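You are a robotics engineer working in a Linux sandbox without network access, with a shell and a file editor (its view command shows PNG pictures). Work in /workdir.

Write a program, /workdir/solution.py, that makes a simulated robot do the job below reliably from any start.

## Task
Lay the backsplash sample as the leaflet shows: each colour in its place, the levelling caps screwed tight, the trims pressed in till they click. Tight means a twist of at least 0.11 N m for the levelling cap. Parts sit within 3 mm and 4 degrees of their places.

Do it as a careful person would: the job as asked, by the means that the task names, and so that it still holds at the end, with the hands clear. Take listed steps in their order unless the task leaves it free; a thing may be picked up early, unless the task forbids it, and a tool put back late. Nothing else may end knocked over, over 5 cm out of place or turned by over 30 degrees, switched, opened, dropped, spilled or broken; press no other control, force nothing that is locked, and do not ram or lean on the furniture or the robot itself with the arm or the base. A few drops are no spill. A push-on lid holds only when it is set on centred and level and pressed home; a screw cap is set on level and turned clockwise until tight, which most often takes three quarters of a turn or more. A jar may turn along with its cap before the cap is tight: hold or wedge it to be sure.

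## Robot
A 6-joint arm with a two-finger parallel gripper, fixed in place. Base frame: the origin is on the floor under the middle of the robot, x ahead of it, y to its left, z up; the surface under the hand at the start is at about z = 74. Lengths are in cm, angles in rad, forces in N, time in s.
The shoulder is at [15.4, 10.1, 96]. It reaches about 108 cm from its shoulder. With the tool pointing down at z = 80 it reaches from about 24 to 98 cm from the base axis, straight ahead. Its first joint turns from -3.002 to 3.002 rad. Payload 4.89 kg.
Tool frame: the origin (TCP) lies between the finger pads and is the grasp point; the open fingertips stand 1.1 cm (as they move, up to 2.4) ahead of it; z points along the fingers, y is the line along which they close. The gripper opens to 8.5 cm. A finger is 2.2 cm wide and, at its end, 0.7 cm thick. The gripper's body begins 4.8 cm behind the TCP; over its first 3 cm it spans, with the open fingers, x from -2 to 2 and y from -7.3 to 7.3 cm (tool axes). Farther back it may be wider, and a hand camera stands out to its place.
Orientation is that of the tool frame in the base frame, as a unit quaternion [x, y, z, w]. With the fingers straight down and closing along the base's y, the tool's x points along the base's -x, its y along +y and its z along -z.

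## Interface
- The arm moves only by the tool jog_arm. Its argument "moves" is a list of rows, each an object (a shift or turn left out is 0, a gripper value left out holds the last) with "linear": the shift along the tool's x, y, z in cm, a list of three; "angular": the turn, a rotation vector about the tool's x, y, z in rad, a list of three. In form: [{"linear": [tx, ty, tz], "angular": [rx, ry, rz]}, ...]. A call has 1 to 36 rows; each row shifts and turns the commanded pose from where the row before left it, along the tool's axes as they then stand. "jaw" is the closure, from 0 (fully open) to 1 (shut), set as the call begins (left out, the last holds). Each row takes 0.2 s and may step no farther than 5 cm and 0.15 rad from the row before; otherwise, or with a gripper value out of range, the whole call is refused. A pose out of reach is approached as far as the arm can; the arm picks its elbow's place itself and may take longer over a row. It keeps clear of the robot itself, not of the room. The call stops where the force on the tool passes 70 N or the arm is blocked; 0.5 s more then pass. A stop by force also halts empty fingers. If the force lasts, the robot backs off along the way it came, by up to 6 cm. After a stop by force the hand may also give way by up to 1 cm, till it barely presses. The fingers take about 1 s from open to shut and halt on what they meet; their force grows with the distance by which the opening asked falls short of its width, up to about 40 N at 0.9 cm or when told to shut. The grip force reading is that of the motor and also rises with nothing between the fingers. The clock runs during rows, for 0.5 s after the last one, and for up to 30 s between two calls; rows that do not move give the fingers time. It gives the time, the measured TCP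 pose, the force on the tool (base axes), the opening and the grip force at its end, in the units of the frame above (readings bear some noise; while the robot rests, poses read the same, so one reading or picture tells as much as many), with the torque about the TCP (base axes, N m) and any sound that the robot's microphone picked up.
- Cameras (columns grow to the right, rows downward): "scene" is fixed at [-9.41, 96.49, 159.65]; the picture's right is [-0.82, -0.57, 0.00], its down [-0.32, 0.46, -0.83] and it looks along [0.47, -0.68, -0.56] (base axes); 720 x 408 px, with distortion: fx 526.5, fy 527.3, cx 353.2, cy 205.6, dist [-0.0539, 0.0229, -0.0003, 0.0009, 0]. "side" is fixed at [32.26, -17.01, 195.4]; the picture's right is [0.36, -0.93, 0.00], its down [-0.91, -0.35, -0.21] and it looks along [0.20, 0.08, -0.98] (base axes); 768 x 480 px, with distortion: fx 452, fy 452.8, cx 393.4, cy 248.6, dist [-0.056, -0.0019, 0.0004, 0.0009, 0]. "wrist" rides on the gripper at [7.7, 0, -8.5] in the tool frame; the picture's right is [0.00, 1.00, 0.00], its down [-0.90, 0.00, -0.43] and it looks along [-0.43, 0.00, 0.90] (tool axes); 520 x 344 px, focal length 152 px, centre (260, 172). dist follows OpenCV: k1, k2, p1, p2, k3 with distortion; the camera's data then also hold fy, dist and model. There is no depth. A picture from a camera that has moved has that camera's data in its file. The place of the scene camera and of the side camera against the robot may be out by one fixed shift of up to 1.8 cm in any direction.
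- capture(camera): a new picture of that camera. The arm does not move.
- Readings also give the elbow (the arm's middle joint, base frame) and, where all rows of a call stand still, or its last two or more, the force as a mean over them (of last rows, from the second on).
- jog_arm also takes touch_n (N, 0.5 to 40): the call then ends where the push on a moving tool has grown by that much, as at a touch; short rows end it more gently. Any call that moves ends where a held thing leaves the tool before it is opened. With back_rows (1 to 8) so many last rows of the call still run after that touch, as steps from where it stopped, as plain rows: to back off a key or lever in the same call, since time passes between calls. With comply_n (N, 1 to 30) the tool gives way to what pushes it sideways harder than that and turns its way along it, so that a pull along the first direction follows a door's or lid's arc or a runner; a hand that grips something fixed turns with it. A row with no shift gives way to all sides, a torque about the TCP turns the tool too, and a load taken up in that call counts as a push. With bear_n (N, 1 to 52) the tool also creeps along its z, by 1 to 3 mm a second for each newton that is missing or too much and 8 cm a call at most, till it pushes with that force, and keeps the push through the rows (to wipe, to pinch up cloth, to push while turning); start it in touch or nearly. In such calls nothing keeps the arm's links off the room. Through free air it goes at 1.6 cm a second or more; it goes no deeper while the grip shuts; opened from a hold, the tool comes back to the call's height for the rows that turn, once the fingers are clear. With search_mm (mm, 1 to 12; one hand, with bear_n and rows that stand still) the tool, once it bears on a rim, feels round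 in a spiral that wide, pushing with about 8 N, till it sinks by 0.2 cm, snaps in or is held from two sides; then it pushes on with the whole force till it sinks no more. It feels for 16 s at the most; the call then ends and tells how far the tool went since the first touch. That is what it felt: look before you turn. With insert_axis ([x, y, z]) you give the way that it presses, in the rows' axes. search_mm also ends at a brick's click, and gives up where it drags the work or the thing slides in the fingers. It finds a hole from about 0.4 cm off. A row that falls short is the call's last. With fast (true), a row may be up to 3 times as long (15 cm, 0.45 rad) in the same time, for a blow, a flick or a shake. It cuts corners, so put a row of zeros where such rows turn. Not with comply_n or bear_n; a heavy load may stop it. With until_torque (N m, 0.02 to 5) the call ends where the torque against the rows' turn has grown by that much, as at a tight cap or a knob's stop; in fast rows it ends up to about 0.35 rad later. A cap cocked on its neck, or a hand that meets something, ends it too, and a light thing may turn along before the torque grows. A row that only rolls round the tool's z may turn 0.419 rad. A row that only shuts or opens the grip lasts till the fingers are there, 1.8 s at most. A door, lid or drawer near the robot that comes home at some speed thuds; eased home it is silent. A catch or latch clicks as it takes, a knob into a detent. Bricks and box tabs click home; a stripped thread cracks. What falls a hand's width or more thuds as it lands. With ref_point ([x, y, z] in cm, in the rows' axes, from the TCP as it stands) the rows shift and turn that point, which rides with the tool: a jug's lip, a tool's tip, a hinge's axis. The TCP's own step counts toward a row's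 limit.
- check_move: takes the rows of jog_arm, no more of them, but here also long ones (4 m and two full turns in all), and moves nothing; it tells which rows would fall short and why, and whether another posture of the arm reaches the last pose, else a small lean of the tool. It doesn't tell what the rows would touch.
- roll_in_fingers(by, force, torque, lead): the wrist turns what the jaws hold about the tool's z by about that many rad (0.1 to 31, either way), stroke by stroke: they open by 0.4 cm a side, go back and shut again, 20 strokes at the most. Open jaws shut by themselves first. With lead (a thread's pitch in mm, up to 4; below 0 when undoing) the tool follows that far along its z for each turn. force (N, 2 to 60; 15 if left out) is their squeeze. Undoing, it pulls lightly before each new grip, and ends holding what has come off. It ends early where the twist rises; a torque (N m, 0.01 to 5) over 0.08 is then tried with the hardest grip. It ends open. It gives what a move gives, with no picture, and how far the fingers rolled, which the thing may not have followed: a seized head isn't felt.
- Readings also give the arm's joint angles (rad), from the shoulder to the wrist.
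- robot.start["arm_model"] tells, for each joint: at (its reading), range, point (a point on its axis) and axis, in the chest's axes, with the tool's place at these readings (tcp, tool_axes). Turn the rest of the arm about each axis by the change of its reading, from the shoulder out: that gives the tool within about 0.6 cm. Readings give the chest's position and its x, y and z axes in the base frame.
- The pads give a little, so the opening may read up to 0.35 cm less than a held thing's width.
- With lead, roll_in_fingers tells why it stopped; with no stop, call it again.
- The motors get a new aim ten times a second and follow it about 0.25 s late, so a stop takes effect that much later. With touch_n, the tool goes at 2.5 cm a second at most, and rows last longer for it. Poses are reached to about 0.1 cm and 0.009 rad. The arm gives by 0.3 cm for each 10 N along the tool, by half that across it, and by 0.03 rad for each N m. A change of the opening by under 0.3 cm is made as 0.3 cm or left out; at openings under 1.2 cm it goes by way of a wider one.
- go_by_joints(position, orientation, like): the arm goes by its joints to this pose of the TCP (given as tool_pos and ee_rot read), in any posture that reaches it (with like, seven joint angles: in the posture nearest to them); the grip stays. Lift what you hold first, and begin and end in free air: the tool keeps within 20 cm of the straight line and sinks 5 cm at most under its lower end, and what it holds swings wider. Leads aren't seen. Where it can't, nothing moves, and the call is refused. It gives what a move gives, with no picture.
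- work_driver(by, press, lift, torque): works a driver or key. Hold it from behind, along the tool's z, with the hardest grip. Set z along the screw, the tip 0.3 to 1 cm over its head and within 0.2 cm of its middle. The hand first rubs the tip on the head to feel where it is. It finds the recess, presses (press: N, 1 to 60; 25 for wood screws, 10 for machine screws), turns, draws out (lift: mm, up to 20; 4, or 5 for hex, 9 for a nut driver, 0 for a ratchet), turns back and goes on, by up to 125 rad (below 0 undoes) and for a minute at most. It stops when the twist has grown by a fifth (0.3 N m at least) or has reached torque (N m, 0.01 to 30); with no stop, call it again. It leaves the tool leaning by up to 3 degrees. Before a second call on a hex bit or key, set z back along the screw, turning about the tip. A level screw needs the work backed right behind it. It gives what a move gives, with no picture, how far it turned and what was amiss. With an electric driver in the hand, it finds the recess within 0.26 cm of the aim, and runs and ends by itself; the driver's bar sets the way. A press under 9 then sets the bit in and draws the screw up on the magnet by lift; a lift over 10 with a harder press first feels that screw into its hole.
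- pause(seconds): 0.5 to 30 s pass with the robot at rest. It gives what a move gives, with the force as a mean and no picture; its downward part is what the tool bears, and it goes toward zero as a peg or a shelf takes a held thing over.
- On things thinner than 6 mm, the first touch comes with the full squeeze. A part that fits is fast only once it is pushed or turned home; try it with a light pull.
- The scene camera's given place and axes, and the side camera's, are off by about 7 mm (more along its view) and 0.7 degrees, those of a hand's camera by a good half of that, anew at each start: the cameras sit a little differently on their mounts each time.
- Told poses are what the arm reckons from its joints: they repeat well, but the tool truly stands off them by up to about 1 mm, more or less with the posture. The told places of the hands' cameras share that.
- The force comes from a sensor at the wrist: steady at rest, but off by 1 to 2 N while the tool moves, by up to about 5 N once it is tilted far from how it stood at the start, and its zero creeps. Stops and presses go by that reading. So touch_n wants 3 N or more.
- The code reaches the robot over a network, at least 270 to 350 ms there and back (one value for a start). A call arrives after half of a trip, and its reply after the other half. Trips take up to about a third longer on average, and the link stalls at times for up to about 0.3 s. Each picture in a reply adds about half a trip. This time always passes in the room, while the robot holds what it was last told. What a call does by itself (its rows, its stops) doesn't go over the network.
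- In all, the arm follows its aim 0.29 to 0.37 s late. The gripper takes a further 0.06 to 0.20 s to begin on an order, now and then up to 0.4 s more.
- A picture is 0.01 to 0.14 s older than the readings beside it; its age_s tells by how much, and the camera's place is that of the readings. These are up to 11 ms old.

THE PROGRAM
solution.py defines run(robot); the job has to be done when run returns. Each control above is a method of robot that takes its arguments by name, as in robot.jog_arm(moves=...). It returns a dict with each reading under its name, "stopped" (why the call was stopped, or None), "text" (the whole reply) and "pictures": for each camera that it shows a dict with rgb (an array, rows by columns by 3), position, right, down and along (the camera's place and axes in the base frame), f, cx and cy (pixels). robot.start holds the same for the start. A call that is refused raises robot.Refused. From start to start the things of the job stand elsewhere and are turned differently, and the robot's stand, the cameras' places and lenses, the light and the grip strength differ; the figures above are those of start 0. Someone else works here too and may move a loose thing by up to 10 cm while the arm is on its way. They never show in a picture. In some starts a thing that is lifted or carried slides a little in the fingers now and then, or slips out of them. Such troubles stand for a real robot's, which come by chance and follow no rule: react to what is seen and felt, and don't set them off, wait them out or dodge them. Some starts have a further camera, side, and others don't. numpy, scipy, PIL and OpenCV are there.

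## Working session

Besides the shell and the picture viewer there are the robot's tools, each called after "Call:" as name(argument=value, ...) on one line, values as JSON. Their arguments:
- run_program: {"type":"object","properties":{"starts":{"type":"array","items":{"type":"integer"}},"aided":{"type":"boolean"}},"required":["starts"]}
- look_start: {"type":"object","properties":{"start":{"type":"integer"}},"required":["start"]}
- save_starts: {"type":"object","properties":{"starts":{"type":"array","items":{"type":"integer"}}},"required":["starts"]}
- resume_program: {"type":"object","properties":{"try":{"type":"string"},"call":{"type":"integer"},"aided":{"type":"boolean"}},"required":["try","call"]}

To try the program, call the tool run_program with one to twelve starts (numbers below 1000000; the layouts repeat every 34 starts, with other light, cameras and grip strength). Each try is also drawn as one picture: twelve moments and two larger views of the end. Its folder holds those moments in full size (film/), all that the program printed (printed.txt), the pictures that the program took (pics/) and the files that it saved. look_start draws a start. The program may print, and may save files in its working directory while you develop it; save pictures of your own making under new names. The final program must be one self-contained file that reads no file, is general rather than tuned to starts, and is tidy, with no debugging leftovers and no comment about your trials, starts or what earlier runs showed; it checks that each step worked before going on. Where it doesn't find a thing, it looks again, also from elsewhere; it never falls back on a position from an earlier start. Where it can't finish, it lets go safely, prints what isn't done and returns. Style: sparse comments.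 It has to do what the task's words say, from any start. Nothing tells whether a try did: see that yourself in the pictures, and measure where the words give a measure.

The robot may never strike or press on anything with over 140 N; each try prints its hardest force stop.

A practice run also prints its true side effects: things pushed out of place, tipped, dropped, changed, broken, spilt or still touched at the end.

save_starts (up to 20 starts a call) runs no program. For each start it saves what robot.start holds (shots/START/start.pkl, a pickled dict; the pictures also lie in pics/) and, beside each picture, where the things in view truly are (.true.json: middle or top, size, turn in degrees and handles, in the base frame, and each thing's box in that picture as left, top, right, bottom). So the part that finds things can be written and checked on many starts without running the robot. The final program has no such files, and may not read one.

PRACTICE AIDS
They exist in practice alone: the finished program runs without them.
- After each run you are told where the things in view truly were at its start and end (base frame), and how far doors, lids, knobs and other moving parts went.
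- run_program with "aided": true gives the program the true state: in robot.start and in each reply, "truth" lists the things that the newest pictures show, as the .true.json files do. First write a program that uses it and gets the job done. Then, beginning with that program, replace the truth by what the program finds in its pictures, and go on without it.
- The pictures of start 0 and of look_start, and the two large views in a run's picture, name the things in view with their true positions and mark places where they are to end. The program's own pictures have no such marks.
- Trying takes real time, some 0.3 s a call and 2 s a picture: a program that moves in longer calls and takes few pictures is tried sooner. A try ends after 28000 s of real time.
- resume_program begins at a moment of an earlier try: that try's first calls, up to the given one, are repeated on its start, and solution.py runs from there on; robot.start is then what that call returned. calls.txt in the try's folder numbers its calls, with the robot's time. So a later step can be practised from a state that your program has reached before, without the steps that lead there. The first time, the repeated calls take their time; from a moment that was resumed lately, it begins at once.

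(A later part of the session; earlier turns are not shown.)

```bash
cd /workdir && cat src/e_room.py src/f_hand.py
```

```text
# ---------------------------------------------------------------- room to move

SHOULDER_Z, ARM_LENGTH = 96.0, 80.3
FINGER_POINTS = 24
LEAFLET_SLOPE = np.tan(np.radians(30))


def wrist_joints(pose):
    """The places of the wrist's last two bends, and how far the arm is stretched to them."""
    wrist, z = pose([0, 0, -24.2]), pose.R[:, 2]
    yaw = natural_yaw(wrist)
    link = (z @ heading(yaw)) * UP - z[2] * heading(yaw)
    bend = wrist - 10 * link / np.linalg.norm(link)
    stretch = np.hypot((bend - PIVOT) @ heading(yaw), bend[2] - SHOULDER_Z)
    return np.array([wrist, bend, bend - 12.7 * heading(yaw + np.pi / 2)]), stretch


def reachable(pose):
    turn = tool_yaw(pose) - natural_yaw(pose([0, 0, -24.2]))
    return wrist_joints(pose)[1] < ARM_LENGTH and radius(pose.p) > 27 and abs(turn) < 2.85


def hand_balls(pose, opening):
    """Centres and radii of balls that outline the hand; the first are points on the fingers."""
    half, tip = opening / 2, tip_ahead(opening)
    balls = [(x, side * (half + out), tip - up, 0) for side in (-1, 1) for x in (-1.1, 0, 1.1)
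             for out, up in ((0, 0), (0.6, 0), (1.33, 0.62), (1.33, 2.2))]
    balls += [ball for side in (-1, 1) for ball in ((0, side * (half + 1.4), tip - 5.4, 2), (0, side * 5.2, -6.8, 2.2))]
    balls = np.array(balls + [(7.7, 0, -9.5, 2.8), (0, 0, -9, 4.2), (0, 0, -16, 4.5)])
    return np.vstack([pose(balls[:, :3]), wrist_joints(pose)[0]]), np.r_[balls[:, 3], 6, 6, 6]


class Room:
    """What stands on the table: the board, the leaflet and the parts."""

    def __init__(self, board):
        self.board, self.table_z = board, board.p[2] - BOARD_H
        self.slab = Part("board", np.array([2 * EDGE_U, BACK_V - FRONT_V, BOARD_H]),
                         Pose(board([0, (BACK_V + FRONT_V) / 2, -BOARD_H]), board.R))
        self.leaflet = None
        self.loose, self.laid = [], []

    def leaflet_corners(self):
        width, depth, height = LEAFLET
        return self.leaflet([[x, y, z] for x in (-width / 2 - 0.5, width / 2 + 0.5)
                             for y, z in ((0, 0), (depth, 0), (height * LEAFLET_SLOPE, height))])

    def from_leaflet(self, points):
        if self.leaflet is None:
            return np.full(len(points), 99.0)
        x, y, z = self.leaflet.local(points).T
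        return np.maximum.reduce([np.abs(x) - LEAFLET[0] / 2, (z * LEAFLET_SLOPE - y) * 0.87,
                                  y - LEAFLET[1], z - LEAFLET[2]]) - 0.5

    def from_things(self, points, skip=None):
        gaps = [np.maximum(part.distance(points), points[:, 2] - part.pose.p[2] - part.size[2] + 0.5)
                for part in self.loose + self.laid + [self.slab] if part is not skip]
        return np.minimum(np.min(gaps, axis=0), self.from_leaflet(points))

    def clearance(self, pose, opening, skip=None):
        centres, radii = hand_balls(pose, opening)
        over_table = (centres[:, 2] - radii - self.table_z)[FINGER_POINTS:]
        return min((self.from_things(centres, skip) - radii).min(), over_table.min())

    def on_table(self, point):
        u, v, _ = self.board.local(point)
        return abs(u) < 50 and -22 < v < 32

    def free_spot(self, part, away_from=None):
        """A place in easy reach with room all round the part, turned as it is."""
        spots = [self.board([u, v, -BOARD_H]) for u in range(-48, 49, 3) for v in range(-21, 19, 3)]
        spots = [p for p in spots if 40 < radius(p) < 84 and (away_from is None or flat(p - away_from) > 24)]
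        outline = part.grid() - part.pose.p

        def cost(p):
            return flat(p - part.pose.p) - 30 * min(self.from_things(outline + p, part).min(), 4.0)
        return min(spots, key=cost)

    def note(self, plan):
        """Updates the loose parts from a view. Returns those that it shows."""
        if self.leaflet is not None:
            plan.hide(self.leaflet_corners())
        shown = []
        for new in find_parts(plan):
            if new.kind == "short" and any(old.kind == "long" and np.median(old.distance(new.grid())) < 0.3
                                           for old in self.loose):
                continue
            old = next((old for old in self.loose if old.kind == new.kind and old not in shown
                        and flat(old.pose.p - new.pose.p) < 2.0), None)
            if old is None:
                self.loose.append(new)
            else:
                old.sightings += 1
                if new.colour != "white":
                    old.colour = new.colour
                if new.seen_from < max(1.1 * old.seen_from, 32) or flat(old.pose.p - new.pose.p) > 1:
                    old.pose, old.size, old.seen_from = new.pose, new.size, new.seen_from
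            shown.append(old or new)
        for old in [old for old in self.loose if old not in shown and old.pose.p[2] < self.table_z + 1]:
            near = np.linalg.norm(old.pose.p - plan.view.eye.p) < 36
            bare = near and (plan.share(plan.warm, old.grid(0.5)) or 0) > 0.85
            if bare or any(np.median(new.distance(old.grid(0.5))) < 0.2 for new in shown):
                self.loose.remove(old)
        return shown


@dataclass
class Grasp:
    pose: Pose
    opening: float
    lean: float
    clearance: float
    cost: float


def grip_width(part):
    return 2 * CAP_R if part.kind == "cap" else part.size[1]


def plan_grasp(room, part, offsets=None, yaws=None):
    """The best way to take a part between the fingers, or None where it is out of reach."""
    tip_height = {"tile": 0.4, "cap": 0.9}.get(part.kind, 0.3 if part.lying else 1.65)
    if offsets is None:
        offsets = {"tile": (0, -1.2, 1.2, -2.4, 2.4), "cap": (0,), "long": (0, -2, 2)}.get(part.kind, (0, 1.5, -2, -4))
    if yaws is None:
        yaws = part.pose.yaw + np.arange(0, 2 * np.pi, np.pi / 8 if part.kind == "cap" else np.pi)
    out, width, grasps = azimuth(part.pose.p), grip_width(part), []
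    for lean in (0,) if part.kind == "tile" else (0, 0.1, 0.2, 0.3, 0.4):
        for yaw in yaws:
            roll = abs(lean * np.sin(yaw - out))
            if roll > (0.08 if part.kind == "cap" else 0.21):
                continue
            R = leaning(yaw, lean, out)
            for offset in offsets:
                tips = part.pose.p + offset * heading(yaw) + UP * (tip_height + roll * width / 2 + 0.6 * lean)
                pose = Pose(tips - R[:, 2] * tip_ahead(width), R)
                if not (reachable(pose) and reachable(Pose(pose.p + 6 * UP, R))):
                    continue
                for spare in (2.0, 1.3, 0.8):
                    clearance = room.clearance(pose, width + spare, part)
                    cost = (0.25 * abs(offset - offsets[0]) + 0.25 / spare + 0.1 * abs(wrap(yaw - out)) + 8 * lean
                            - 4 * min(clearance, 0.2) - min(clearance, 1.0 if part.kind == "cap" else 0.6))
                    grasps.append(Grasp(pose, width + spare, lean, clearance, cost))
        if any(grasp.clearance > 0.2 for grasp in grasps):
            break
    return min(grasps, key=lambda grasp: grasp.cost, default=None)


def plan_drag(room, part):
    """How to slide a part by a fingertip on its top to where it can be gripped: (tool pose, shift)."""
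    outline, options = part.grid(), []
    tightest = min(room.from_things(outline, part).min() - 0.1, 0.6)
    for angle in np.arange(24) * np.pi / 12:
        squeeze = 0.0
        for length in np.arange(1.5, 30, 1.5):
            shift = length * heading(angle)
            squeeze = max(squeeze, tightest - room.from_things(outline + shift, part).min())
            if squeeze > 2.5 or room.slab.distance(outline + shift).min() < min(tightest, 0.2):
                break
            end = part.pose.p + shift
            if length > 2 and radius(end) < 87 and (room.on_table(end) or radius(end) < radius(part.pose.p)):
                options.append((length + 25 * squeeze, shift))
    index = room.loose.index(part)
    try:
        for _, shift in sorted(options, key=lambda option: option[0]):
            room.loose[index] = part.moved(Pose(part.pose.p + shift, part.pose.R))
            grasp = plan_grasp(room, room.loose[index])
            if grasp and grasp.clearance > 0.45 and not grasp.lean:
                break
        else:
            return None
    finally:
        room.loose[index] = part
    top, out, best = part.pose(UP * part.size[2]), azimuth(part.pose.p), (0.0, None)
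    for lean in (0, 0.25, 0.4, 0.55, 0.7, 0.8):
        for turn in (0, 1.57, -1.57, 2.3, -2.3, -2.8):
            R = leaning(out + turn, lean, out)
            corners = box_corners((-1.08, -0.6, tip_ahead(0)), (1.08, 0.6, tip_ahead(0))) @ R.T
            pose = Pose(top - corners[corners[:, 2] < corners[:, 2].min() + 0.1].mean(0), R)
            if reachable(pose) and reachable(Pose(pose.p + 6 * UP, R)):
                gap = min(room.clearance(Pose(pose.p + k * shift, R), 0, part) for k in (0, 0.33, 0.67, 1))
                best = max(best, (min(gap, 1.5) - lean - 0.05 * abs(turn) + 2, pose), key=lambda item: item[0])
    return best[1] and (best[1], shift)


# ---------------------------------------------------------------- looking, taking, carrying

class Worker:
    """Finds, takes and carries parts. held is the part in the fingers, with its pose in the tool frame."""

    def __init__(self, robot):
        self.arm = Arm(robot)
        self.room = self.held = None

    @property
    def board(self):
        return self.room.board

    def move(self, *poses, **options):
        if self.arm.move(*poses, **options):
            raise Failed("a move was stopped: " + self.arm.stopped)

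    def touch(self, pose, force, step=0.15):
        """Goes towards a pose until something is met. Tells whether that happened."""
        met = bool(self.arm.move(pose, step=step, touch_n=force))
        self.check_grip()
        return met

    def rise(self, height, step=1.0):
        self.move(Pose(self.arm.goal.p + height * UP, self.arm.goal.R), step=step, settle=0)

    def aloft(self, pose):
        """The pose, raised until fingers and load pass over everything on the table."""
        points = hand_balls(pose, self.arm.opening)[0][:FINGER_POINTS]
        if self.held:
            points = np.vstack([points, (pose @ self.held.pose)(self.held.corners())])
        tallest = max([self.board.p[2] + POST_H] + [part.pose.p[2] + part.size[2] for part in self.room.laid])
        return Pose(pose.p + UP * max(0.0, tallest + 1.0 - points[:, 2].min()), pose.R)

    def from_leaflet(self, pose):
        centres, radii = hand_balls(pose, self.arm.opening)
        gap = (self.room.from_leaflet(centres) - radii).min()
        if self.held:
            gap = min(gap, self.room.from_leaflet((pose @ self.held.pose)(self.held.corners())).min())
        return gap

    def go(self, target):
        """Travels over the things on the table and round the leaflet."""
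        start, end = self.aloft(self.arm.goal), self.aloft(target)
        needed = min(2.5, self.from_leaflet(start) - 0.2, self.from_leaflet(end) - 0.2)
        best = (-np.inf, None)
        for front in (99, 12, 6, 0, -6):
            via = [Pose(pose.p - self.board.R[:, 1] * max(0, self.board.local(pose.p)[1] - front), pose.R)
                   for pose in (start, end)]
            route = [start, *via, end]
            gap = min(self.from_leaflet(pose) for pose in self.arm.waypoints(route, 3, 0.2)[1:])
            best = max(best, (gap, route), key=lambda item: item[0])
            if gap >= needed:
                break
        self.move(*best[1], target)

    def viewpoint(self, point, height, yaws):
        """A pose from which the hand camera sees the point well."""
        out = azimuth(point)
        for back in (0, 2, 4, 7, 10, 14, 18, 24, 30):
            for yaw in list(yaws) * (back < 7) + [out]:
                pose = Pose(at_height(point - back * heading(out), self.room.table_z + height),
                            leaning(yaw, min(0.4, max(0, back - 4) / 30), out))
                if reachable(pose) and self.room.clearance(pose, MAX_OPENING) > 1.5:
                    return pose
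        return Pose(at_height(self.board([0, -5, 0]), self.room.table_z + 30), upright(azimuth(self.board.p)))

    def look_at(self, point, height, yaws):
        if self.arm.opening < 6.4:
            self.arm.grip(7.0)
        self.go(self.viewpoint(point, height, yaws))
        return self.arm.look()

    def find_board(self):
        """Finds the board from above and calibrates the hand camera on its edges. Returns the views taken."""
        arm = self.arm
        self.move(Pose(at_height(arm.goal.p, TABLE_Z + 40), arm.goal.R), settle=0)
        for angle, distance in ((0.2, 55), (-0.6, 55), (1.0, 55), (-0.2, 42), (0.6, 68), (-1.2, 55), (1.6, 55)):
            self.move(Pose(at_height(PIVOT + distance * heading(angle), TABLE_Z + 40), upright(angle)))
            view = arm.look()
            score, board = spot_board(view, TABLE_Z + BOARD_H)
            if score < 0.55:
                continue
            balance_white(view, board)
            views = []
            for u, v, z, turn, lean in ((0, 0, 22, 0, 0), (0, -3, 16, 0, -0.4), (6, 0, 20, -1.57, 0),
                                        (8, 0, 9, -1.57, 0), (-8, 0, 9, 1.57, 0), (-6, 0, 20, 1.57, 0)):
                yaw = board.yaw + np.pi / 2 + turn
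                self.move(Pose(board([u, v, z]), leaning(yaw, lean, yaw)))
                views.append(arm.look())
                if len(views) == 1:
                    score, board = spot_board(views[0], TABLE_Z + BOARD_H, board)
                    if score < 0.55:
                        break
            else:
                board, agree = calibrate(views, board, 0.1)
                if agree > 0.6:
                    self.room = Room(board)
                    return views
                arm.camera.correction = np.zeros(6)
            self.move(Pose(at_height(arm.goal.p, TABLE_Z + 40), arm.goal.R), settle=0)
        raise Failed("the board was not found")

    def survey(self, views=(), shift=0.0):
        """Looks the whole table over."""
        plans, facing = [Plan(view, self.board) for view in views], self.board.yaw + np.pi / 2
        if self.room.leaflet is None:
            self.rise(self.room.table_z + 35 - self.arm.goal.p[2], step=4)
        for u, v in ((-12, -14), (-38, -10), (-36, 14), (-8, 8), (16, 8), (38, 16), (40, -8), (14, -14)):
            point = self.board([u + shift, v + shift / 2, 0])
            point += heading(azimuth(point)) * max(0, 36 - radius(point))
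            yaw = facing + wrap(azimuth(point) - facing) / 2
            plans.append(Plan(self.look_at(point, 35 - abs(shift) / 2, [yaw]), self.board))
        if self.room.leaflet is None:
            score, leaflet = find_leaflet(plans)
            self.room.leaflet = leaflet if score > 0.5 else None
        for plan in plans:
            self.room.note(plan)

    def choose(self, kind, colour):
        """The handiest known part of a kind; the table is searched again if there is none."""
        for shift in (0, 7, -7, None):
            parts = [part for part in self.room.loose if (part.kind, part.colour) == (kind, colour)]
            if parts:
                return min(parts, key=self.effort)
            if shift is not None:
                self.survey(shift=shift)
        raise Failed(f"no {colour} {kind} was found")

    def effort(self, part):
        grasp = plan_grasp(self.room, part)
        return ((grasp.cost if grasp else 10) + radius(part.pose.p) / 100 + 2 / part.sightings
                - 20 * (part.pose.p[2] > self.room.table_z + 1))

    def inspect(self, part):
        """Measures a part from close by. Tells whether it is still there."""
        grasp = plan_grasp(self.room, part)
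        yaw = tool_yaw(grasp.pose) if grasp else part.pose.yaw
        on_board = part.pose.p[2] > self.room.table_z + 1
        across = np.pi / 2 * (part.kind == "long")
        for turn, height, ahead in ((0, 14, 0), (np.pi, 15, 0), (0, 12, 4), (np.pi / 2, 18, 0)):
            yaws = [yaw + turn + across, yaw + turn + across + np.pi]
            if across:
                yaws.sort(key=lambda y: abs(wrap(y - azimuth(part.pose.p))))
            view = self.look_at(part.pose.p + ahead * heading(yaws[0]), height + 2 * on_board, yaws)
            if on_board:
                fit, agree, ends = max((fit_part(view, replace(part, size=size)) for size in sizes_of(part.kind)),
                                       key=lambda fit: fit[1])
                if agree > 0.55 and (ends or part.kind == "cap"):
                    part.pose, part.size = fit.pose, fit.size
                    return True
            elif part in self.room.note(Plan(view, self.board)):
                return True
            if part not in self.room.loose:
                return False
        self.room.loose.remove(part)
        return False

    def check_grip(self):
        if self.held and abs(self.arm.opening - grip_width(self.held)) > 0.45:
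            raise Failed(f"the {self.held.kind} left the fingers")

    def pick(self, part, grasp):
        arm = self.arm
        arm.grip(grasp.opening)
        self.go(Pose(grasp.pose.p + 3.2 * UP, grasp.pose.R))
        if self.touch(grasp.pose, 5, step=0.4) and arm.pose.p[2] > grasp.pose.p[2] + 0.25:
            raise Failed(f"a finger met something beside the {part.kind}")
        arm.grip(0)
        if abs(arm.opening - grip_width(part)) > 0.35:
            raise Failed(f"the {part.kind} is not between the fingers")
        pose = arm.pose.inverse() @ part.pose
        if not grasp.lean:
            along = np.sign(pose.R[0, 0]) if part.kind != "cap" else 1.0
            pose = Pose(pose.p * [1, 0, 1], np.diag([along, -along, -1.0]))
        self.held = part.moved(pose)
        self.room.loose.remove(part)
        self.rise(3.0)
        self.check_grip()

    def holding_at(self, pose):
        """The tool pose that puts the held part at a pose."""
        return pose @ self.held.pose.inverse()

    def sink(self, rest, force, step=0.15):
        """Lowers the held part towards its pose at rest until it bears. Returns the height that is left."""
        self.touch(self.holding_at(Pose(rest.p - 0.7 * UP, rest.R)), force, step)
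        return float((self.arm.pose @ self.held.pose).p[2] - rest.p[2])

    def let_go(self, spare=1.2):
        """Opens the fingers and draws them up. Returns the part as it was left."""
        part = self.held.moved(self.arm.pose @ self.held.pose)
        self.arm.grip(grip_width(part) + spare)
        self.held = None
        self.rise(2.5, step=0.6)
        return part

    def put_down(self, away_from=None):
        """Sets the held part on a free spot of the table."""
        now = self.held.moved(self.arm.goal @ self.held.pose)
        level = level_pose(at_height(now.pose.p, self.room.table_z), now.pose.yaw)
        rest = Pose(self.room.free_spot(now.moved(level), away_from), level.R)
        self.go(self.holding_at(Pose(rest.p + 1.5 * UP, rest.R)))
        self.sink(rest, 4, step=0.25)
        self.room.loose.append(self.let_go().moved(rest))

    def drag(self, part):
        plan = plan_drag(self.room, part)
        if plan is None:
            raise Failed(f"there is no way to get at the {part.kind}")
        pose, shift = plan
        self.arm.grip(0)
        self.go(Pose(pose.p + 2 * UP, pose.R))
        if not self.touch(Pose(pose.p - 0.5 * UP, pose.R), 3) or abs(self.arm.pose.p[2] - pose.p[2]) > 0.55:
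            raise Failed(f"the {part.kind} is not under the fingertip")
        start = Pose(self.arm.pose.p - 0.3 * UP, self.arm.goal.R)
        self.move(start, Pose(start.p + shift, start.R), step=0.6)
        self.rise(2.0)
        part.pose = Pose(part.pose.p + shift, part.pose.R)

    def fetch(self, part):
        """Brings a part that is too far off or hemmed in to where it can be taken."""
        grasp = plan_grasp(self.room, part, (0, -3, 3, -6, 6) if part.kind == "short" else None)
        if grasp and grasp.clearance > 0.1:
            self.pick(part, grasp)
            self.put_down()
        elif grasp and part.kind == "cap":
            self.pick(part, grasp)
            self.put_down()
        else:
            self.drag(part)

    def take(self, kind, colour="", by_end=False):
        """Leaves a part of this kind in the fingers, held from straight above. Lying trims are taken by an end."""
        for _ in range(8):
            part = self.choose(kind, colour)
            if not self.inspect(part) or part.colour != colour:
                continue
            if part.lying or by_end:
                on_board = part.pose.p[2] > self.room.table_z + 1
                facing = self.board.yaw + np.pi / 2
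                grasp = plan_grasp(self.room, part, (1.5 - SHORT / 2,),
                                   [facing + wrap(part.pose.yaw - facing, np.pi)] if on_board else None)
            else:
                grasp = plan_grasp(self.room, part)
            if grasp and grasp.clearance > 0.1 and not grasp.lean:
                return self.pick(part, grasp)
            self.fetch(part)
        raise Failed(f"no {colour} {kind} could be taken")

    def measure_hold(self):
        """Looks at how the part sits between the fingers."""
        self.check_grip()
        view = self.arm.look()
        guess = self.held.moved(view.tool @ self.held.pose)
        if guess.kind == "tile" and colour_of(view, guess) not in (guess.colour, "white"):
            self.held.colour = colour_of(view, guess)
            raise Failed("the tile in hand has another colour")
        spread = (0.5, 0.1, 0.08, 0, 0.015, 0.01)
        fit, agree, ends = fit_part(view, guess, spread)
        step = guess.pose.local(fit.pose.p)
        turn = rotvec(guess.pose.R.T @ fit.pose.R)
        dbg("hold", guess.kind, guess.colour, _r(step), _r(turn, 3), round(agree, 2), ends)
        if agree > 0.5 and (ends or guess.kind == "cap"):
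            self.held.pose = self.held.pose.nudged([step[0], 0, 0, 0, 0, 0])

    def recover(self):
        """After a mishap: puts down what is still held, or frees the fingers and looks round."""
        arm = self.arm
        arm.wait()
        if self.held and abs(arm.opening - grip_width(self.held)) < 0.45:
            self.rise(1.0)
            return self.put_down()
        lost, self.held = self.held, None
        if arm.opening > 0.5 and arm.reply["finger_force"] > 10:
            arm.grip(min(arm.opening + 1.0, MAX_OPENING))
        self.move(self.aloft(arm.goal), step=1.0)
        if lost:
            dbg("LOST", lost.kind, _r(self.board.local(arm.pose.p), 1))
            self.room.note(Plan(self.look_at(arm.pose.p, 22, [azimuth(arm.pose.p)]), self.board))
```

```bash
cd /workdir && cat src/g_job.py dev.py sum.py dl.py show.py build.sh
```

```text
# ---------------------------------------------------------------- the job

GROOVE_DEPTH, SEATED_TOP = 0.48, 2.02


class Job(Worker):
    def __init__(self, robot):
        super().__init__(robot)
        self.tiles = {}
        self.roll_side = None

    def place(self, u, v, z=0.0, turn=0.0):
        return Pose(self.board([u, v, z]), self.board.R @ rot(UP * turn))

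    def bring(self, rest, height):
        """Carries the held part over its place, either way round. Returns the place, turned that way."""
        def effort(pose):
            tool = self.holding_at(pose)
            return (abs(tool_yaw(tool) - natural_yaw(tool.p)) + 0.1 * abs(tool_yaw(tool) - tool_yaw(self.arm.goal))
                    + 10 * (self.from_leaflet(tool) < 1))
        rest = min((Pose(rest.p, rest.R @ rot(UP * turn)) for turn in (0, np.pi)), key=effort)
        self.go(self.holding_at(Pose(rest.p + height * UP, rest.R)))
        self.measure_hold()
        return rest

    def feel(self, point, yaw, force=3.5):
        """Touches down on a point with the shut fingers. Returns the height found over the board."""
        if self.arm.opening > 0.3:
            self.arm.grip(0)
        tool = Pose(point + UP * tip_ahead(0), upright(yaw))
        above = Pose(tool.p + 1.1 * UP, tool.R)
        if flat(self.arm.goal.p - tool.p) < 1.0:
            self.move(above, step=1.0, settle=0)
        else:
            self.go(above)
        self.touch(Pose(tool.p - 0.7 * UP, tool.R), force)
        return float(self.arm.pose.p[2] - tip_ahead(0) - self.board.p[2])

    def contact_point(self, before):
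        """Where the held part bears, in the board's axes from the TCP."""
        force, torque = self.arm.force - before[0], self.arm.torque - before[1]
        return 100 * np.cross(UP, torque) / max(force[2], 1.0) @ self.board.R

    # Tiles

    def lay_tile(self, column, row, colour):
        self.take("tile", colour)
        rest = self.bring(self.place(column * (PITCH_U + 0.2), row * (PITCH_V + 0.6)), POST_H + 0.7)
        for attempt in range(3):
            self.move(self.holding_at(Pose(rest.p + (POST_H + 0.5) * UP, rest.R)), step=1.0, settle=1)
            before = self.arm.force, self.arm.torque
            self.touch(self.holding_at(Pose(rest.p + 1.0 * UP, rest.R)), 5, step=0.5)
            height = self.sink(rest, 8)
            dbg("seat", column, row, round(height, 2), _r(self.contact_point(before), 1))
            if height > 0.22:
                self.arm.wait(4, bear_n=10, search_mm=3)
                self.arm.goal = self.arm.pose
                self.check_grip()
                height = (self.arm.pose @ self.held.pose).p[2] - rest.p[2]
                dbg("searched", round(height, 2), self.arm.stopped)
            if height < 0.22:
                break
            self.rise(1.5, step=0.5)
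            self.measure_hold()
        else:
            raise Failed("the tile does not go down between the spacers")
        tile = self.let_go(0.42)
        top = self.feel(at_height(tile.pose.p, self.board.p[2] + TILE[2]), tool_yaw(self.arm.goal))
        dbg("top", round(top, 2))
        self.rise(1.0)
        tile.pose = level_pose(at_height(tile.pose.p, self.board.p[2]), tile.pose.yaw)
        self.room.laid.append(tile)
        self.tiles[column, row] = tile

    def push_tile(self, column, row, axis):
        """Pushes an outer tile home along u (axis 0) or v (axis 1) with the narrow sides of both fingers."""
        side, opening = (column, row)[axis], (2.6, 6.0)[axis]
        outwards = side * self.board.R[:, axis]
        if abs(self.arm.opening - opening) > 0.3:
            self.arm.grip(opening)
        edge = self.board([column * PITCH_U, row * PITCH_V, 0.3 + tip_ahead(opening)]) + outwards * TILE[axis] / 2
        middle = natural_yaw(edge)
        R = upright(middle + wrap(bearing(outwards) - middle, np.pi))
        start = edge + outwards * (FINGER_HALF + 1.2)
        self.go(Pose(start + 1.2 * UP, R))
        if self.touch(Pose(start, R), 4, step=0.3):
            raise Failed("a finger came down on a tile")
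        self.touch(Pose(edge + outwards * (FINGER_HALF + 0.03), R), 7, step=0.15)
        dbg("pushed", column, row, axis, round(float((self.arm.pose.p - edge) @ outwards - FINGER_HALF), 2))
        self.move(Pose(start - 0.5 * outwards, R), Pose(start - 0.5 * outwards + 1.5 * UP, R), step=0.8, settle=0)

    def tile_errors(self, slots):
        """How far each tile lies off its place along u and v and in turn; None where it is not seen."""
        errors = {}
        for column in sorted({column for column, _ in slots}):
            view = self.look_at(self.board([column * PITCH_U, 5.0, 0]), 13, [self.board.yaw + np.pi / 2])
            for slot in [slot for slot in slots if slot[0] == column]:
                place = self.place(slot[0] * PITCH_U, slot[1] * PITCH_V)
                fit, agree, _ = fit_part(view, self.tiles[slot].moved(place), tolerances=(0.6, 0.3, 0.2))
                right = agree > 0.5 and colour_of(view, fit) == fit.colour
                errors[slot] = np.r_[place.local(fit.pose.p)[:2], wrap(fit.pose.yaw - place.yaw)] if right else None
                dbg("tile", slot, fit.colour, colour_of(view, fit), round(agree, 2), _r(place.local(fit.pose.p)[:2]), round(np.degrees(wrap(fit.pose.yaw - place.yaw)), 1))
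        return errors

    def close_row(self, row):
        for column in (-1, 0, 1) if row else ():
            self.push_tile(column, row, 1)
        for column in (1, -1):
            self.push_tile(column, row, 0)

    # Caps

    def screw_cap(self, column, row):
        arm = self.arm
        self.take("cap")
        post = self.board([column * PITCH_U / 2, row * PITCH_V / 2, 0])
        rest = self.bring(Pose(post + 1.94 * UP, self.board.R), 1.6)
        self.move(self.holding_at(Pose(rest.p + 1.1 * UP, rest.R)), step=0.5)
        height = self.sink(rest, 4)
        dbg("cap on", round(height, 2))
        if height > 0.3:
            arm.wait(4, bear_n=6, search_mm=4)
            arm.goal = arm.pose
            self.check_grip()
            height = (arm.pose @ self.held.pose).p[2] - rest.p[2]
            dbg("searched", round(height, 2), arm.stopped)
        if abs(height) > 0.3:
            raise Failed("the cap does not sit on its post")
        cap, self.held = self.held, None
        for _ in range(4):
            arm.read(arm.robot.roll_in_fingers(by=25, force=20, torque=0.25, lead=3))
            arm.goal = arm.pose
            dbg("roll", arm.stopped, round((arm.pose @ cap.pose).p[2] - self.board.p[2], 2))
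            if arm.stopped:
                break
        self.rise(2.5, step=0.6)
        self.room.laid.append(cap.moved(Pose(post + TILE[2] * UP, self.board.R)))
        top = self.feel(post + (TILE[2] + CAP_H) * UP, tool_yaw(arm.goal))
        dbg("cap top", round(top, 2))
        self.rise(1.0)

    # Trims

    def roll_poses(self, side):
        """Poses of the held trim from flat to nearly a quarter turn, over the front tiles and overhanging them."""
        width, height = self.held.size[1:]
        ahead = -np.sign(self.held.pose.R[0, 0])
        poses = []
        for share in np.linspace(0, 1, 8):
            angle = np.radians(70) * share
            R = self.board.R @ rot([0, side * angle, 0]) @ rot(UP * ahead * np.pi / 2)
            over = TILE[2] + width / 2 * np.sin(angle) + height / 2 * np.cos(angle) + 4 - 2.8 * share
            poses.append(Pose(self.board([side * 11.5, -5.5, over]) - R[:, 2] * height / 2, R))
        return poses

    def quarter_turn(self):
        """Tips the trim, held by one end, onto its next face on top of the tiles."""
        def room_for(side):
            tools = [self.holding_at(pose) for pose in self.roll_poses(side)]
            last = Pose(tools[-1].p - 1.2 * UP, tools[-1].R)
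            centres, radii = (part[FINGER_POINTS:] for part in hand_balls(last, 4.5))
            gaps = np.minimum(self.room.from_things(centres), centres[:, 2] - self.room.table_z) - radii
            dbg("room", side, _r(gaps, 1))
            return min(gaps[:-3].min(), 1.0) + 0.05 * gaps[-3:].min() - 10 * (not all(map(reachable, tools)))
        side = self.roll_side = self.roll_side or max((-1, 1), key=room_for)
        poses = self.roll_poses(side)
        self.go(self.holding_at(poses[0]))
        self.move(*map(self.holding_at, poses[1:]))
        height = self.sink(Pose(poses[-1].p - 1.2 * UP, poses[-1].R), 3)
        dbg("rolled", side, round(height, 2))
        trim = self.held
        self.arm.grip(grip_width(trim) + 1.8)
        self.held = None
        self.move(Pose(self.arm.goal.p - 3.5 * self.board.R[:, 1], self.arm.goal.R), step=1.0, settle=0)
        self.rise(6.0, step=2.0)
        self.move(Pose(self.arm.goal.p + 3 * UP, upright(self.board.yaw + np.pi / 2)), settle=0)
        self.room.loose.append(replace(trim, size=trim.size[[0, 2, 1]],
                                       pose=self.place(side * 12, -5.5, TILE[2], np.pi / 2)))

    def insert_trim(self, place):
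        rest = self.bring(place, GROOVE_DEPTH + TILE[2] + 0.6)
        along, across = place.R[:, 0], place.R[:, 1]
        for a, b in ((0, 0), (0.1, 0), (-0.1, 0), (0, 0.1), (0, -0.1), (0.2, 0), (-0.2, 0), (0.1, 0.1), (-0.1, -0.1),
                     (0.1, -0.1), (-0.1, 0.1), (0.3, 0), (-0.3, 0)):
            aim = Pose(rest.p + a * along + b * across, rest.R)
            self.touch(self.holding_at(Pose(aim.p + (GROOVE_DEPTH + 0.3) * UP, aim.R)), 5, step=0.4)
            before = self.arm.force, self.arm.torque
            height = self.sink(aim, 4, step=0.1)
            dbg("insert", a, b, round(height, 2), _r(self.contact_point(before), 1), _r(self.arm.force - before[0], 1))
            if height < 0.25:
                return self.let_go(1.1)
            self.rise(0.4, step=0.4)
        raise Failed("the trim does not enter its groove")

    def press(self, point, yaw):
        """Presses a trim down until it clicks. Returns whether it did and the height of its top."""
        top = self.feel(point, yaw)
        clicked, first = self.arm.reply.get("heard"), top
        while not clicked and self.arm.force[2] < 50 and self.arm.pose.p[2] - self.arm.goal.p[2] < 2.4:
            self.move(Pose(self.arm.goal.p - 0.4 * UP, self.arm.goal.R), step=0.15)
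            clicked = self.arm.reply.get("heard")
        force = self.arm.force[2]
        top = self.feel(point, yaw)
        dbg("press", round(first, 2), clicked, round(force, 1), round(top, 2))
        self.rise(1.0)
        return bool(clicked), top

    def fit_trim(self, kind, place):
        for _ in range(4):
            self.take(kind)
            while self.held.lying:
                self.quarter_turn()
                self.take(kind)
            trim = self.insert_trim(place).moved(place)
            clicked, top = self.press(at_height(place.p, self.board.p[2] + SEATED_TOP), tool_yaw(self.arm.goal))
            if clicked:
                self.room.laid.append(trim)
                self.roll_side = None
                return
            self.room.loose.append(trim)
            facing = self.board.yaw + np.pi / 2
            self.pick(trim, plan_grasp(self.room, trim, (1.5 - SHORT / 2,), [facing]))
            self.quarter_turn()
        raise Failed("the trim does not click")

    # The whole job

    def attempt(self, step, *arguments):
        for _ in range(5):
            try:
                return step(*arguments)
            except Failed as problem:
                dbg("PROBLEM", step.__name__, problem)
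                reason = problem
                self.recover()
        raise Failed(reason)

    def work(self):
        self.survey(self.find_board())
        dbg("board", _r(self.board.p), round(self.board.yaw, 4), "leaflet", self.room.leaflet and _r(self.board.local(self.room.leaflet.p), 1), [(p.colour or p.kind)[0] + str(p.sightings) for p in self.room.loose])
        for row, colours in ROWS:
            for column in (0, -1, 1):
                self.attempt(self.lay_tile, column, row, colours[column + 1])
            self.attempt(self.close_row, row)
        self.tile_errors(list(self.tiles))
        for column, row in ((-1, 1), (1, 1), (-1, -1), (1, -1)):
            self.attempt(self.screw_cap, column, row)
        self.tile_errors(list(self.tiles))
        self.attempt(self.fit_trim, "long", self.place(0, FACE_V + GROOVE / 2, -GROOVE_DEPTH))
        for side in (-1, 1):
            self.attempt(self.fit_trim, "short", self.place(side * (FACE_U + GROOVE / 2), 0, -GROOVE_DEPTH, np.pi / 2))
        self.tile_errors(list(self.tiles))


def run(robot):
    job = Job(robot)
    _STATE["job"] = job
    try:
        job.work()
    except Failed as problem:
        print("Not done:", problem)
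    job.rise(10)
    dbg('END', job.arm.reply['time'])


# ======== dev hooks
import pickle as _pk, time as _time
_LOG = open('log.txt', 'w')
_STATE = {'n': 0, 'calls': 0, 'job': None}
def dbg(*a):
    print(*a, file=_LOG); _LOG.flush()
def _r(x, k=2): return np.round(x, k).tolist()
_read = Arm.read
def _read2(self, reply):
    _read(self, reply)
    import inspect
    names = [f.function for f in inspect.stack(0)[1:8] if f.function not in ('run', '<module>', 'move', 'wait', 'shift', '_call', 'attempt')]
    snd = {k: reply[k] for k in reply if 'sound' in k or 'heard' in k}
    dbg('  c%d t%.0f' % (_STATE['calls'], reply['time']), '<'.join(names[:2]), 'p', _r(self.pose.p), 'y%.3f' % tool_yaw(self.pose), 'F', _r(self.force, 1), 'T', _r(self.torque), 'op %.2f/%.0f' % (self.opening, reply['finger_force']), (self.stopped or '')[:60], snd or '')
    _STATE['calls'] += 1
Arm.read = _read2
_look = Arm.look
def _look2(self, name=None):
    d = self.robot.capture(camera='wrist'); pic = dict(d['pictures']['wrist'])
    job = _STATE['job']; board = job.room.board if job and job.room else None
    pic.update(opening=self.opening, truth=d.get('truth'), correction=self.camera.correction.copy(), gains=self.camera.gains.copy(), mount=(self.camera.told_mount.p, self.camera.told_mount.R), board=None if board is None else (board.p, board.R))
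    if job and job.held: pic['held'] = (job.held.kind, job.held.colour, job.held.size, job.held.pose.p, job.held.pose.R)
    import inspect
    pic['who'] = [f.function for f in inspect.stack(0)[1:5]]
    _pk.dump(pic, open('%s.pkl' % (name or 'p%d' % _STATE['n']), 'wb'))
    dbg('  c%d PIC' % _STATE['calls'], name or 'p%d' % _STATE['n'], '<'.join(pic['who'][:2])); _STATE['calls'] += 1
    _STATE['n'] += 1; _STATE['truth'] = d.get('truth')
    return View(self.camera, d['pictures']['wrist'], self.opening)
Arm.look = _look2
def truth(arm, cam='side'):
    _STATE['calls'] += 1
    t = arm.robot.capture(camera=cam).get('truth')
    return t['things'] if isinstance(t, dict) else t
def near_truth(arm, name, p, cam='side'):
    T = [t for t in truth(arm, cam) if name in t['name']]
    t = min(T, key=lambda t: flat(np.array(t['centre'])[:2] - np.array(p)[:2]))
    return t
import sys,glob,re,os
for d in sorted(glob.glob('runs/%s_start*'%sys.argv[1]),key=lambda d:int(d.split('start')[1])):
    o=[]; c=''
    for l in open(d+'/log.txt'):
        w=l.split()
        if l.startswith('  c'): c=w[0]; continue
        nums=[float(x) for x in re.findall(r'-?\d+\.?\d*',l)]
        if w[0] in('PROBLEM','LOST','END','NOTE'): o.append(c+' '+l.strip().replace('; the commanded pose is now the measured one','').replace('a move was stopped: ','')[:110])
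        elif w[0]=='board' and 'None' in l: o.append('NOLEAFLET')
        elif w[0]=='hold' and (abs(nums[0])>0.35 or abs(nums[2])>0.12 or abs(nums[4])>0.03 or nums[6]<0.5): o.append(c+' '+l.strip())
        elif w[0]=='searched': o.append('srch%.2f'%nums[0])
        elif w[0]=='top' and abs(nums[0]-1.04)>0.1: o.append(c+' '+l.strip())
        elif l.startswith('cap top') and abs(nums[0]-3.73)>0.1: o.append(c+' '+l.strip())
        elif w[0]=='roll' and 'None' not in l and 'torque asked' not in l: o.append(c+' '+l.strip()[:80])
        elif w[0]=='tile' and (w[3]!=w[4] or nums[2]<0.5 or max(abs(nums[3]),abs(nums[4]))>0.22 or abs(nums[5])>2): o.append(c+' '+l.strip())
        elif w[0]=='insert': o.append('i(%s,%s)%.2f'%(w[1],w[2],nums[2]))
        elif w[0]=='press': o.append('P'+'/'.join(w[1:]))
        elif w[0]=='rolled': o.append('R'+w[1])
    print(d.split('_')[1],' '.join(o), '|',open(d+'/printed.txt').read().strip()[-300:])
from lib import *
import pickle,time,glob,os,sys
def L(d,n): return pickle.load(open(f'{d}/{n}.pkl','rb'))
def mkview(p):
    cam=HandCamera.__new__(HandCamera); cam.told_mount=Pose(*p['mount']); cam.correction=p['correction']; cam.gains=p['gains']
    return View(cam,p,p['opening']), (Pose(*p['board']) if p['board'] is not None else None)
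S18=[0,4,7,13,14,16,21,23,27,28,31,32]
def names(s,pre): return sorted(os.path.basename(f)[:-4] for f in glob.glob(f'runs/018_start{s}/{pre}[0-9].pkl'))
def tr(p):
    t=p['truth']; return (t['things'] if isinstance(t,dict) else t) or []
def scatter(sets,xr,yr,title='',n=440):
    im=np.full((n,n,3),255,np.uint8); f=lambda x,y:(int((x-xr[0])/(xr[1]-xr[0])*n),int(n-(y-yr[0])/(yr[1]-yr[0])*n))
    for x in np.arange(np.ceil(xr[0]*2)/2,xr[1],0.5): cv2.line(im,f(x,yr[0]),f(x,yr[1]),(210,)*3); cv2.putText(im,'%.1f'%x,(f(x,0)[0],n-3),0,0.35,(0,0,0))
    for y in np.arange(np.ceil(yr[0]*2)/2,yr[1],0.5): cv2.line(im,f(xr[0],y),f(xr[1],y),(210,)*3); cv2.putText(im,'%.1f'%y,(2,f(0,y)[1]),0,0.35,(0,0,0))
    for X,Y,c in sets:
        for x,y in zip(X,Y): cv2.circle(im,f(x,y),1,c,-1)
    cv2.putText(im,title,(30,14),0,0.5,(0,0,0)); return im
import sys,pickle,cv2,numpy as np
d=sys.argv[1]; k=float(sys.argv[2]); cols=int(sys.argv[3]); names=sys.argv[4:]
ims=[]
for n in names:
    crop=None
    if ':' in n: n,c=n.split(':'); crop=list(map(int,c.split(',')))
    im=pickle.load(open(f'{d}/{n}.pkl','rb'))['rgb'][:,:,::-1]
    if crop: im=im[crop[1]:crop[3],crop[0]:crop[2]]
    im=cv2.resize(np.ascontiguousarray(im),None,fx=k,fy=k,interpolation=cv2.INTER_CUBIC)
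    cv2.putText(im,n,(5,20),0,0.6,(0,255,255),1); ims.append(im)
h=max(i.shape[0] for i in ims); w=max(i.shape[1] for i in ims)
ims=[np.pad(i,((0,h-i.shape[0]),(0,w-i.shape[1]),(0,0))) for i in ims]
while len(ims)%cols: ims.append(ims[0]*0)
cv2.imwrite('/workdir/v/s.png',np.vstack([np.hstack(ims[i:i+cols]) for i in range(0,len(ims),cols)]))
#!/bin/bash
cd /workdir; cat src/[a-y]_*.py > lib.py; cat lib.py "$@" > solution.py
```

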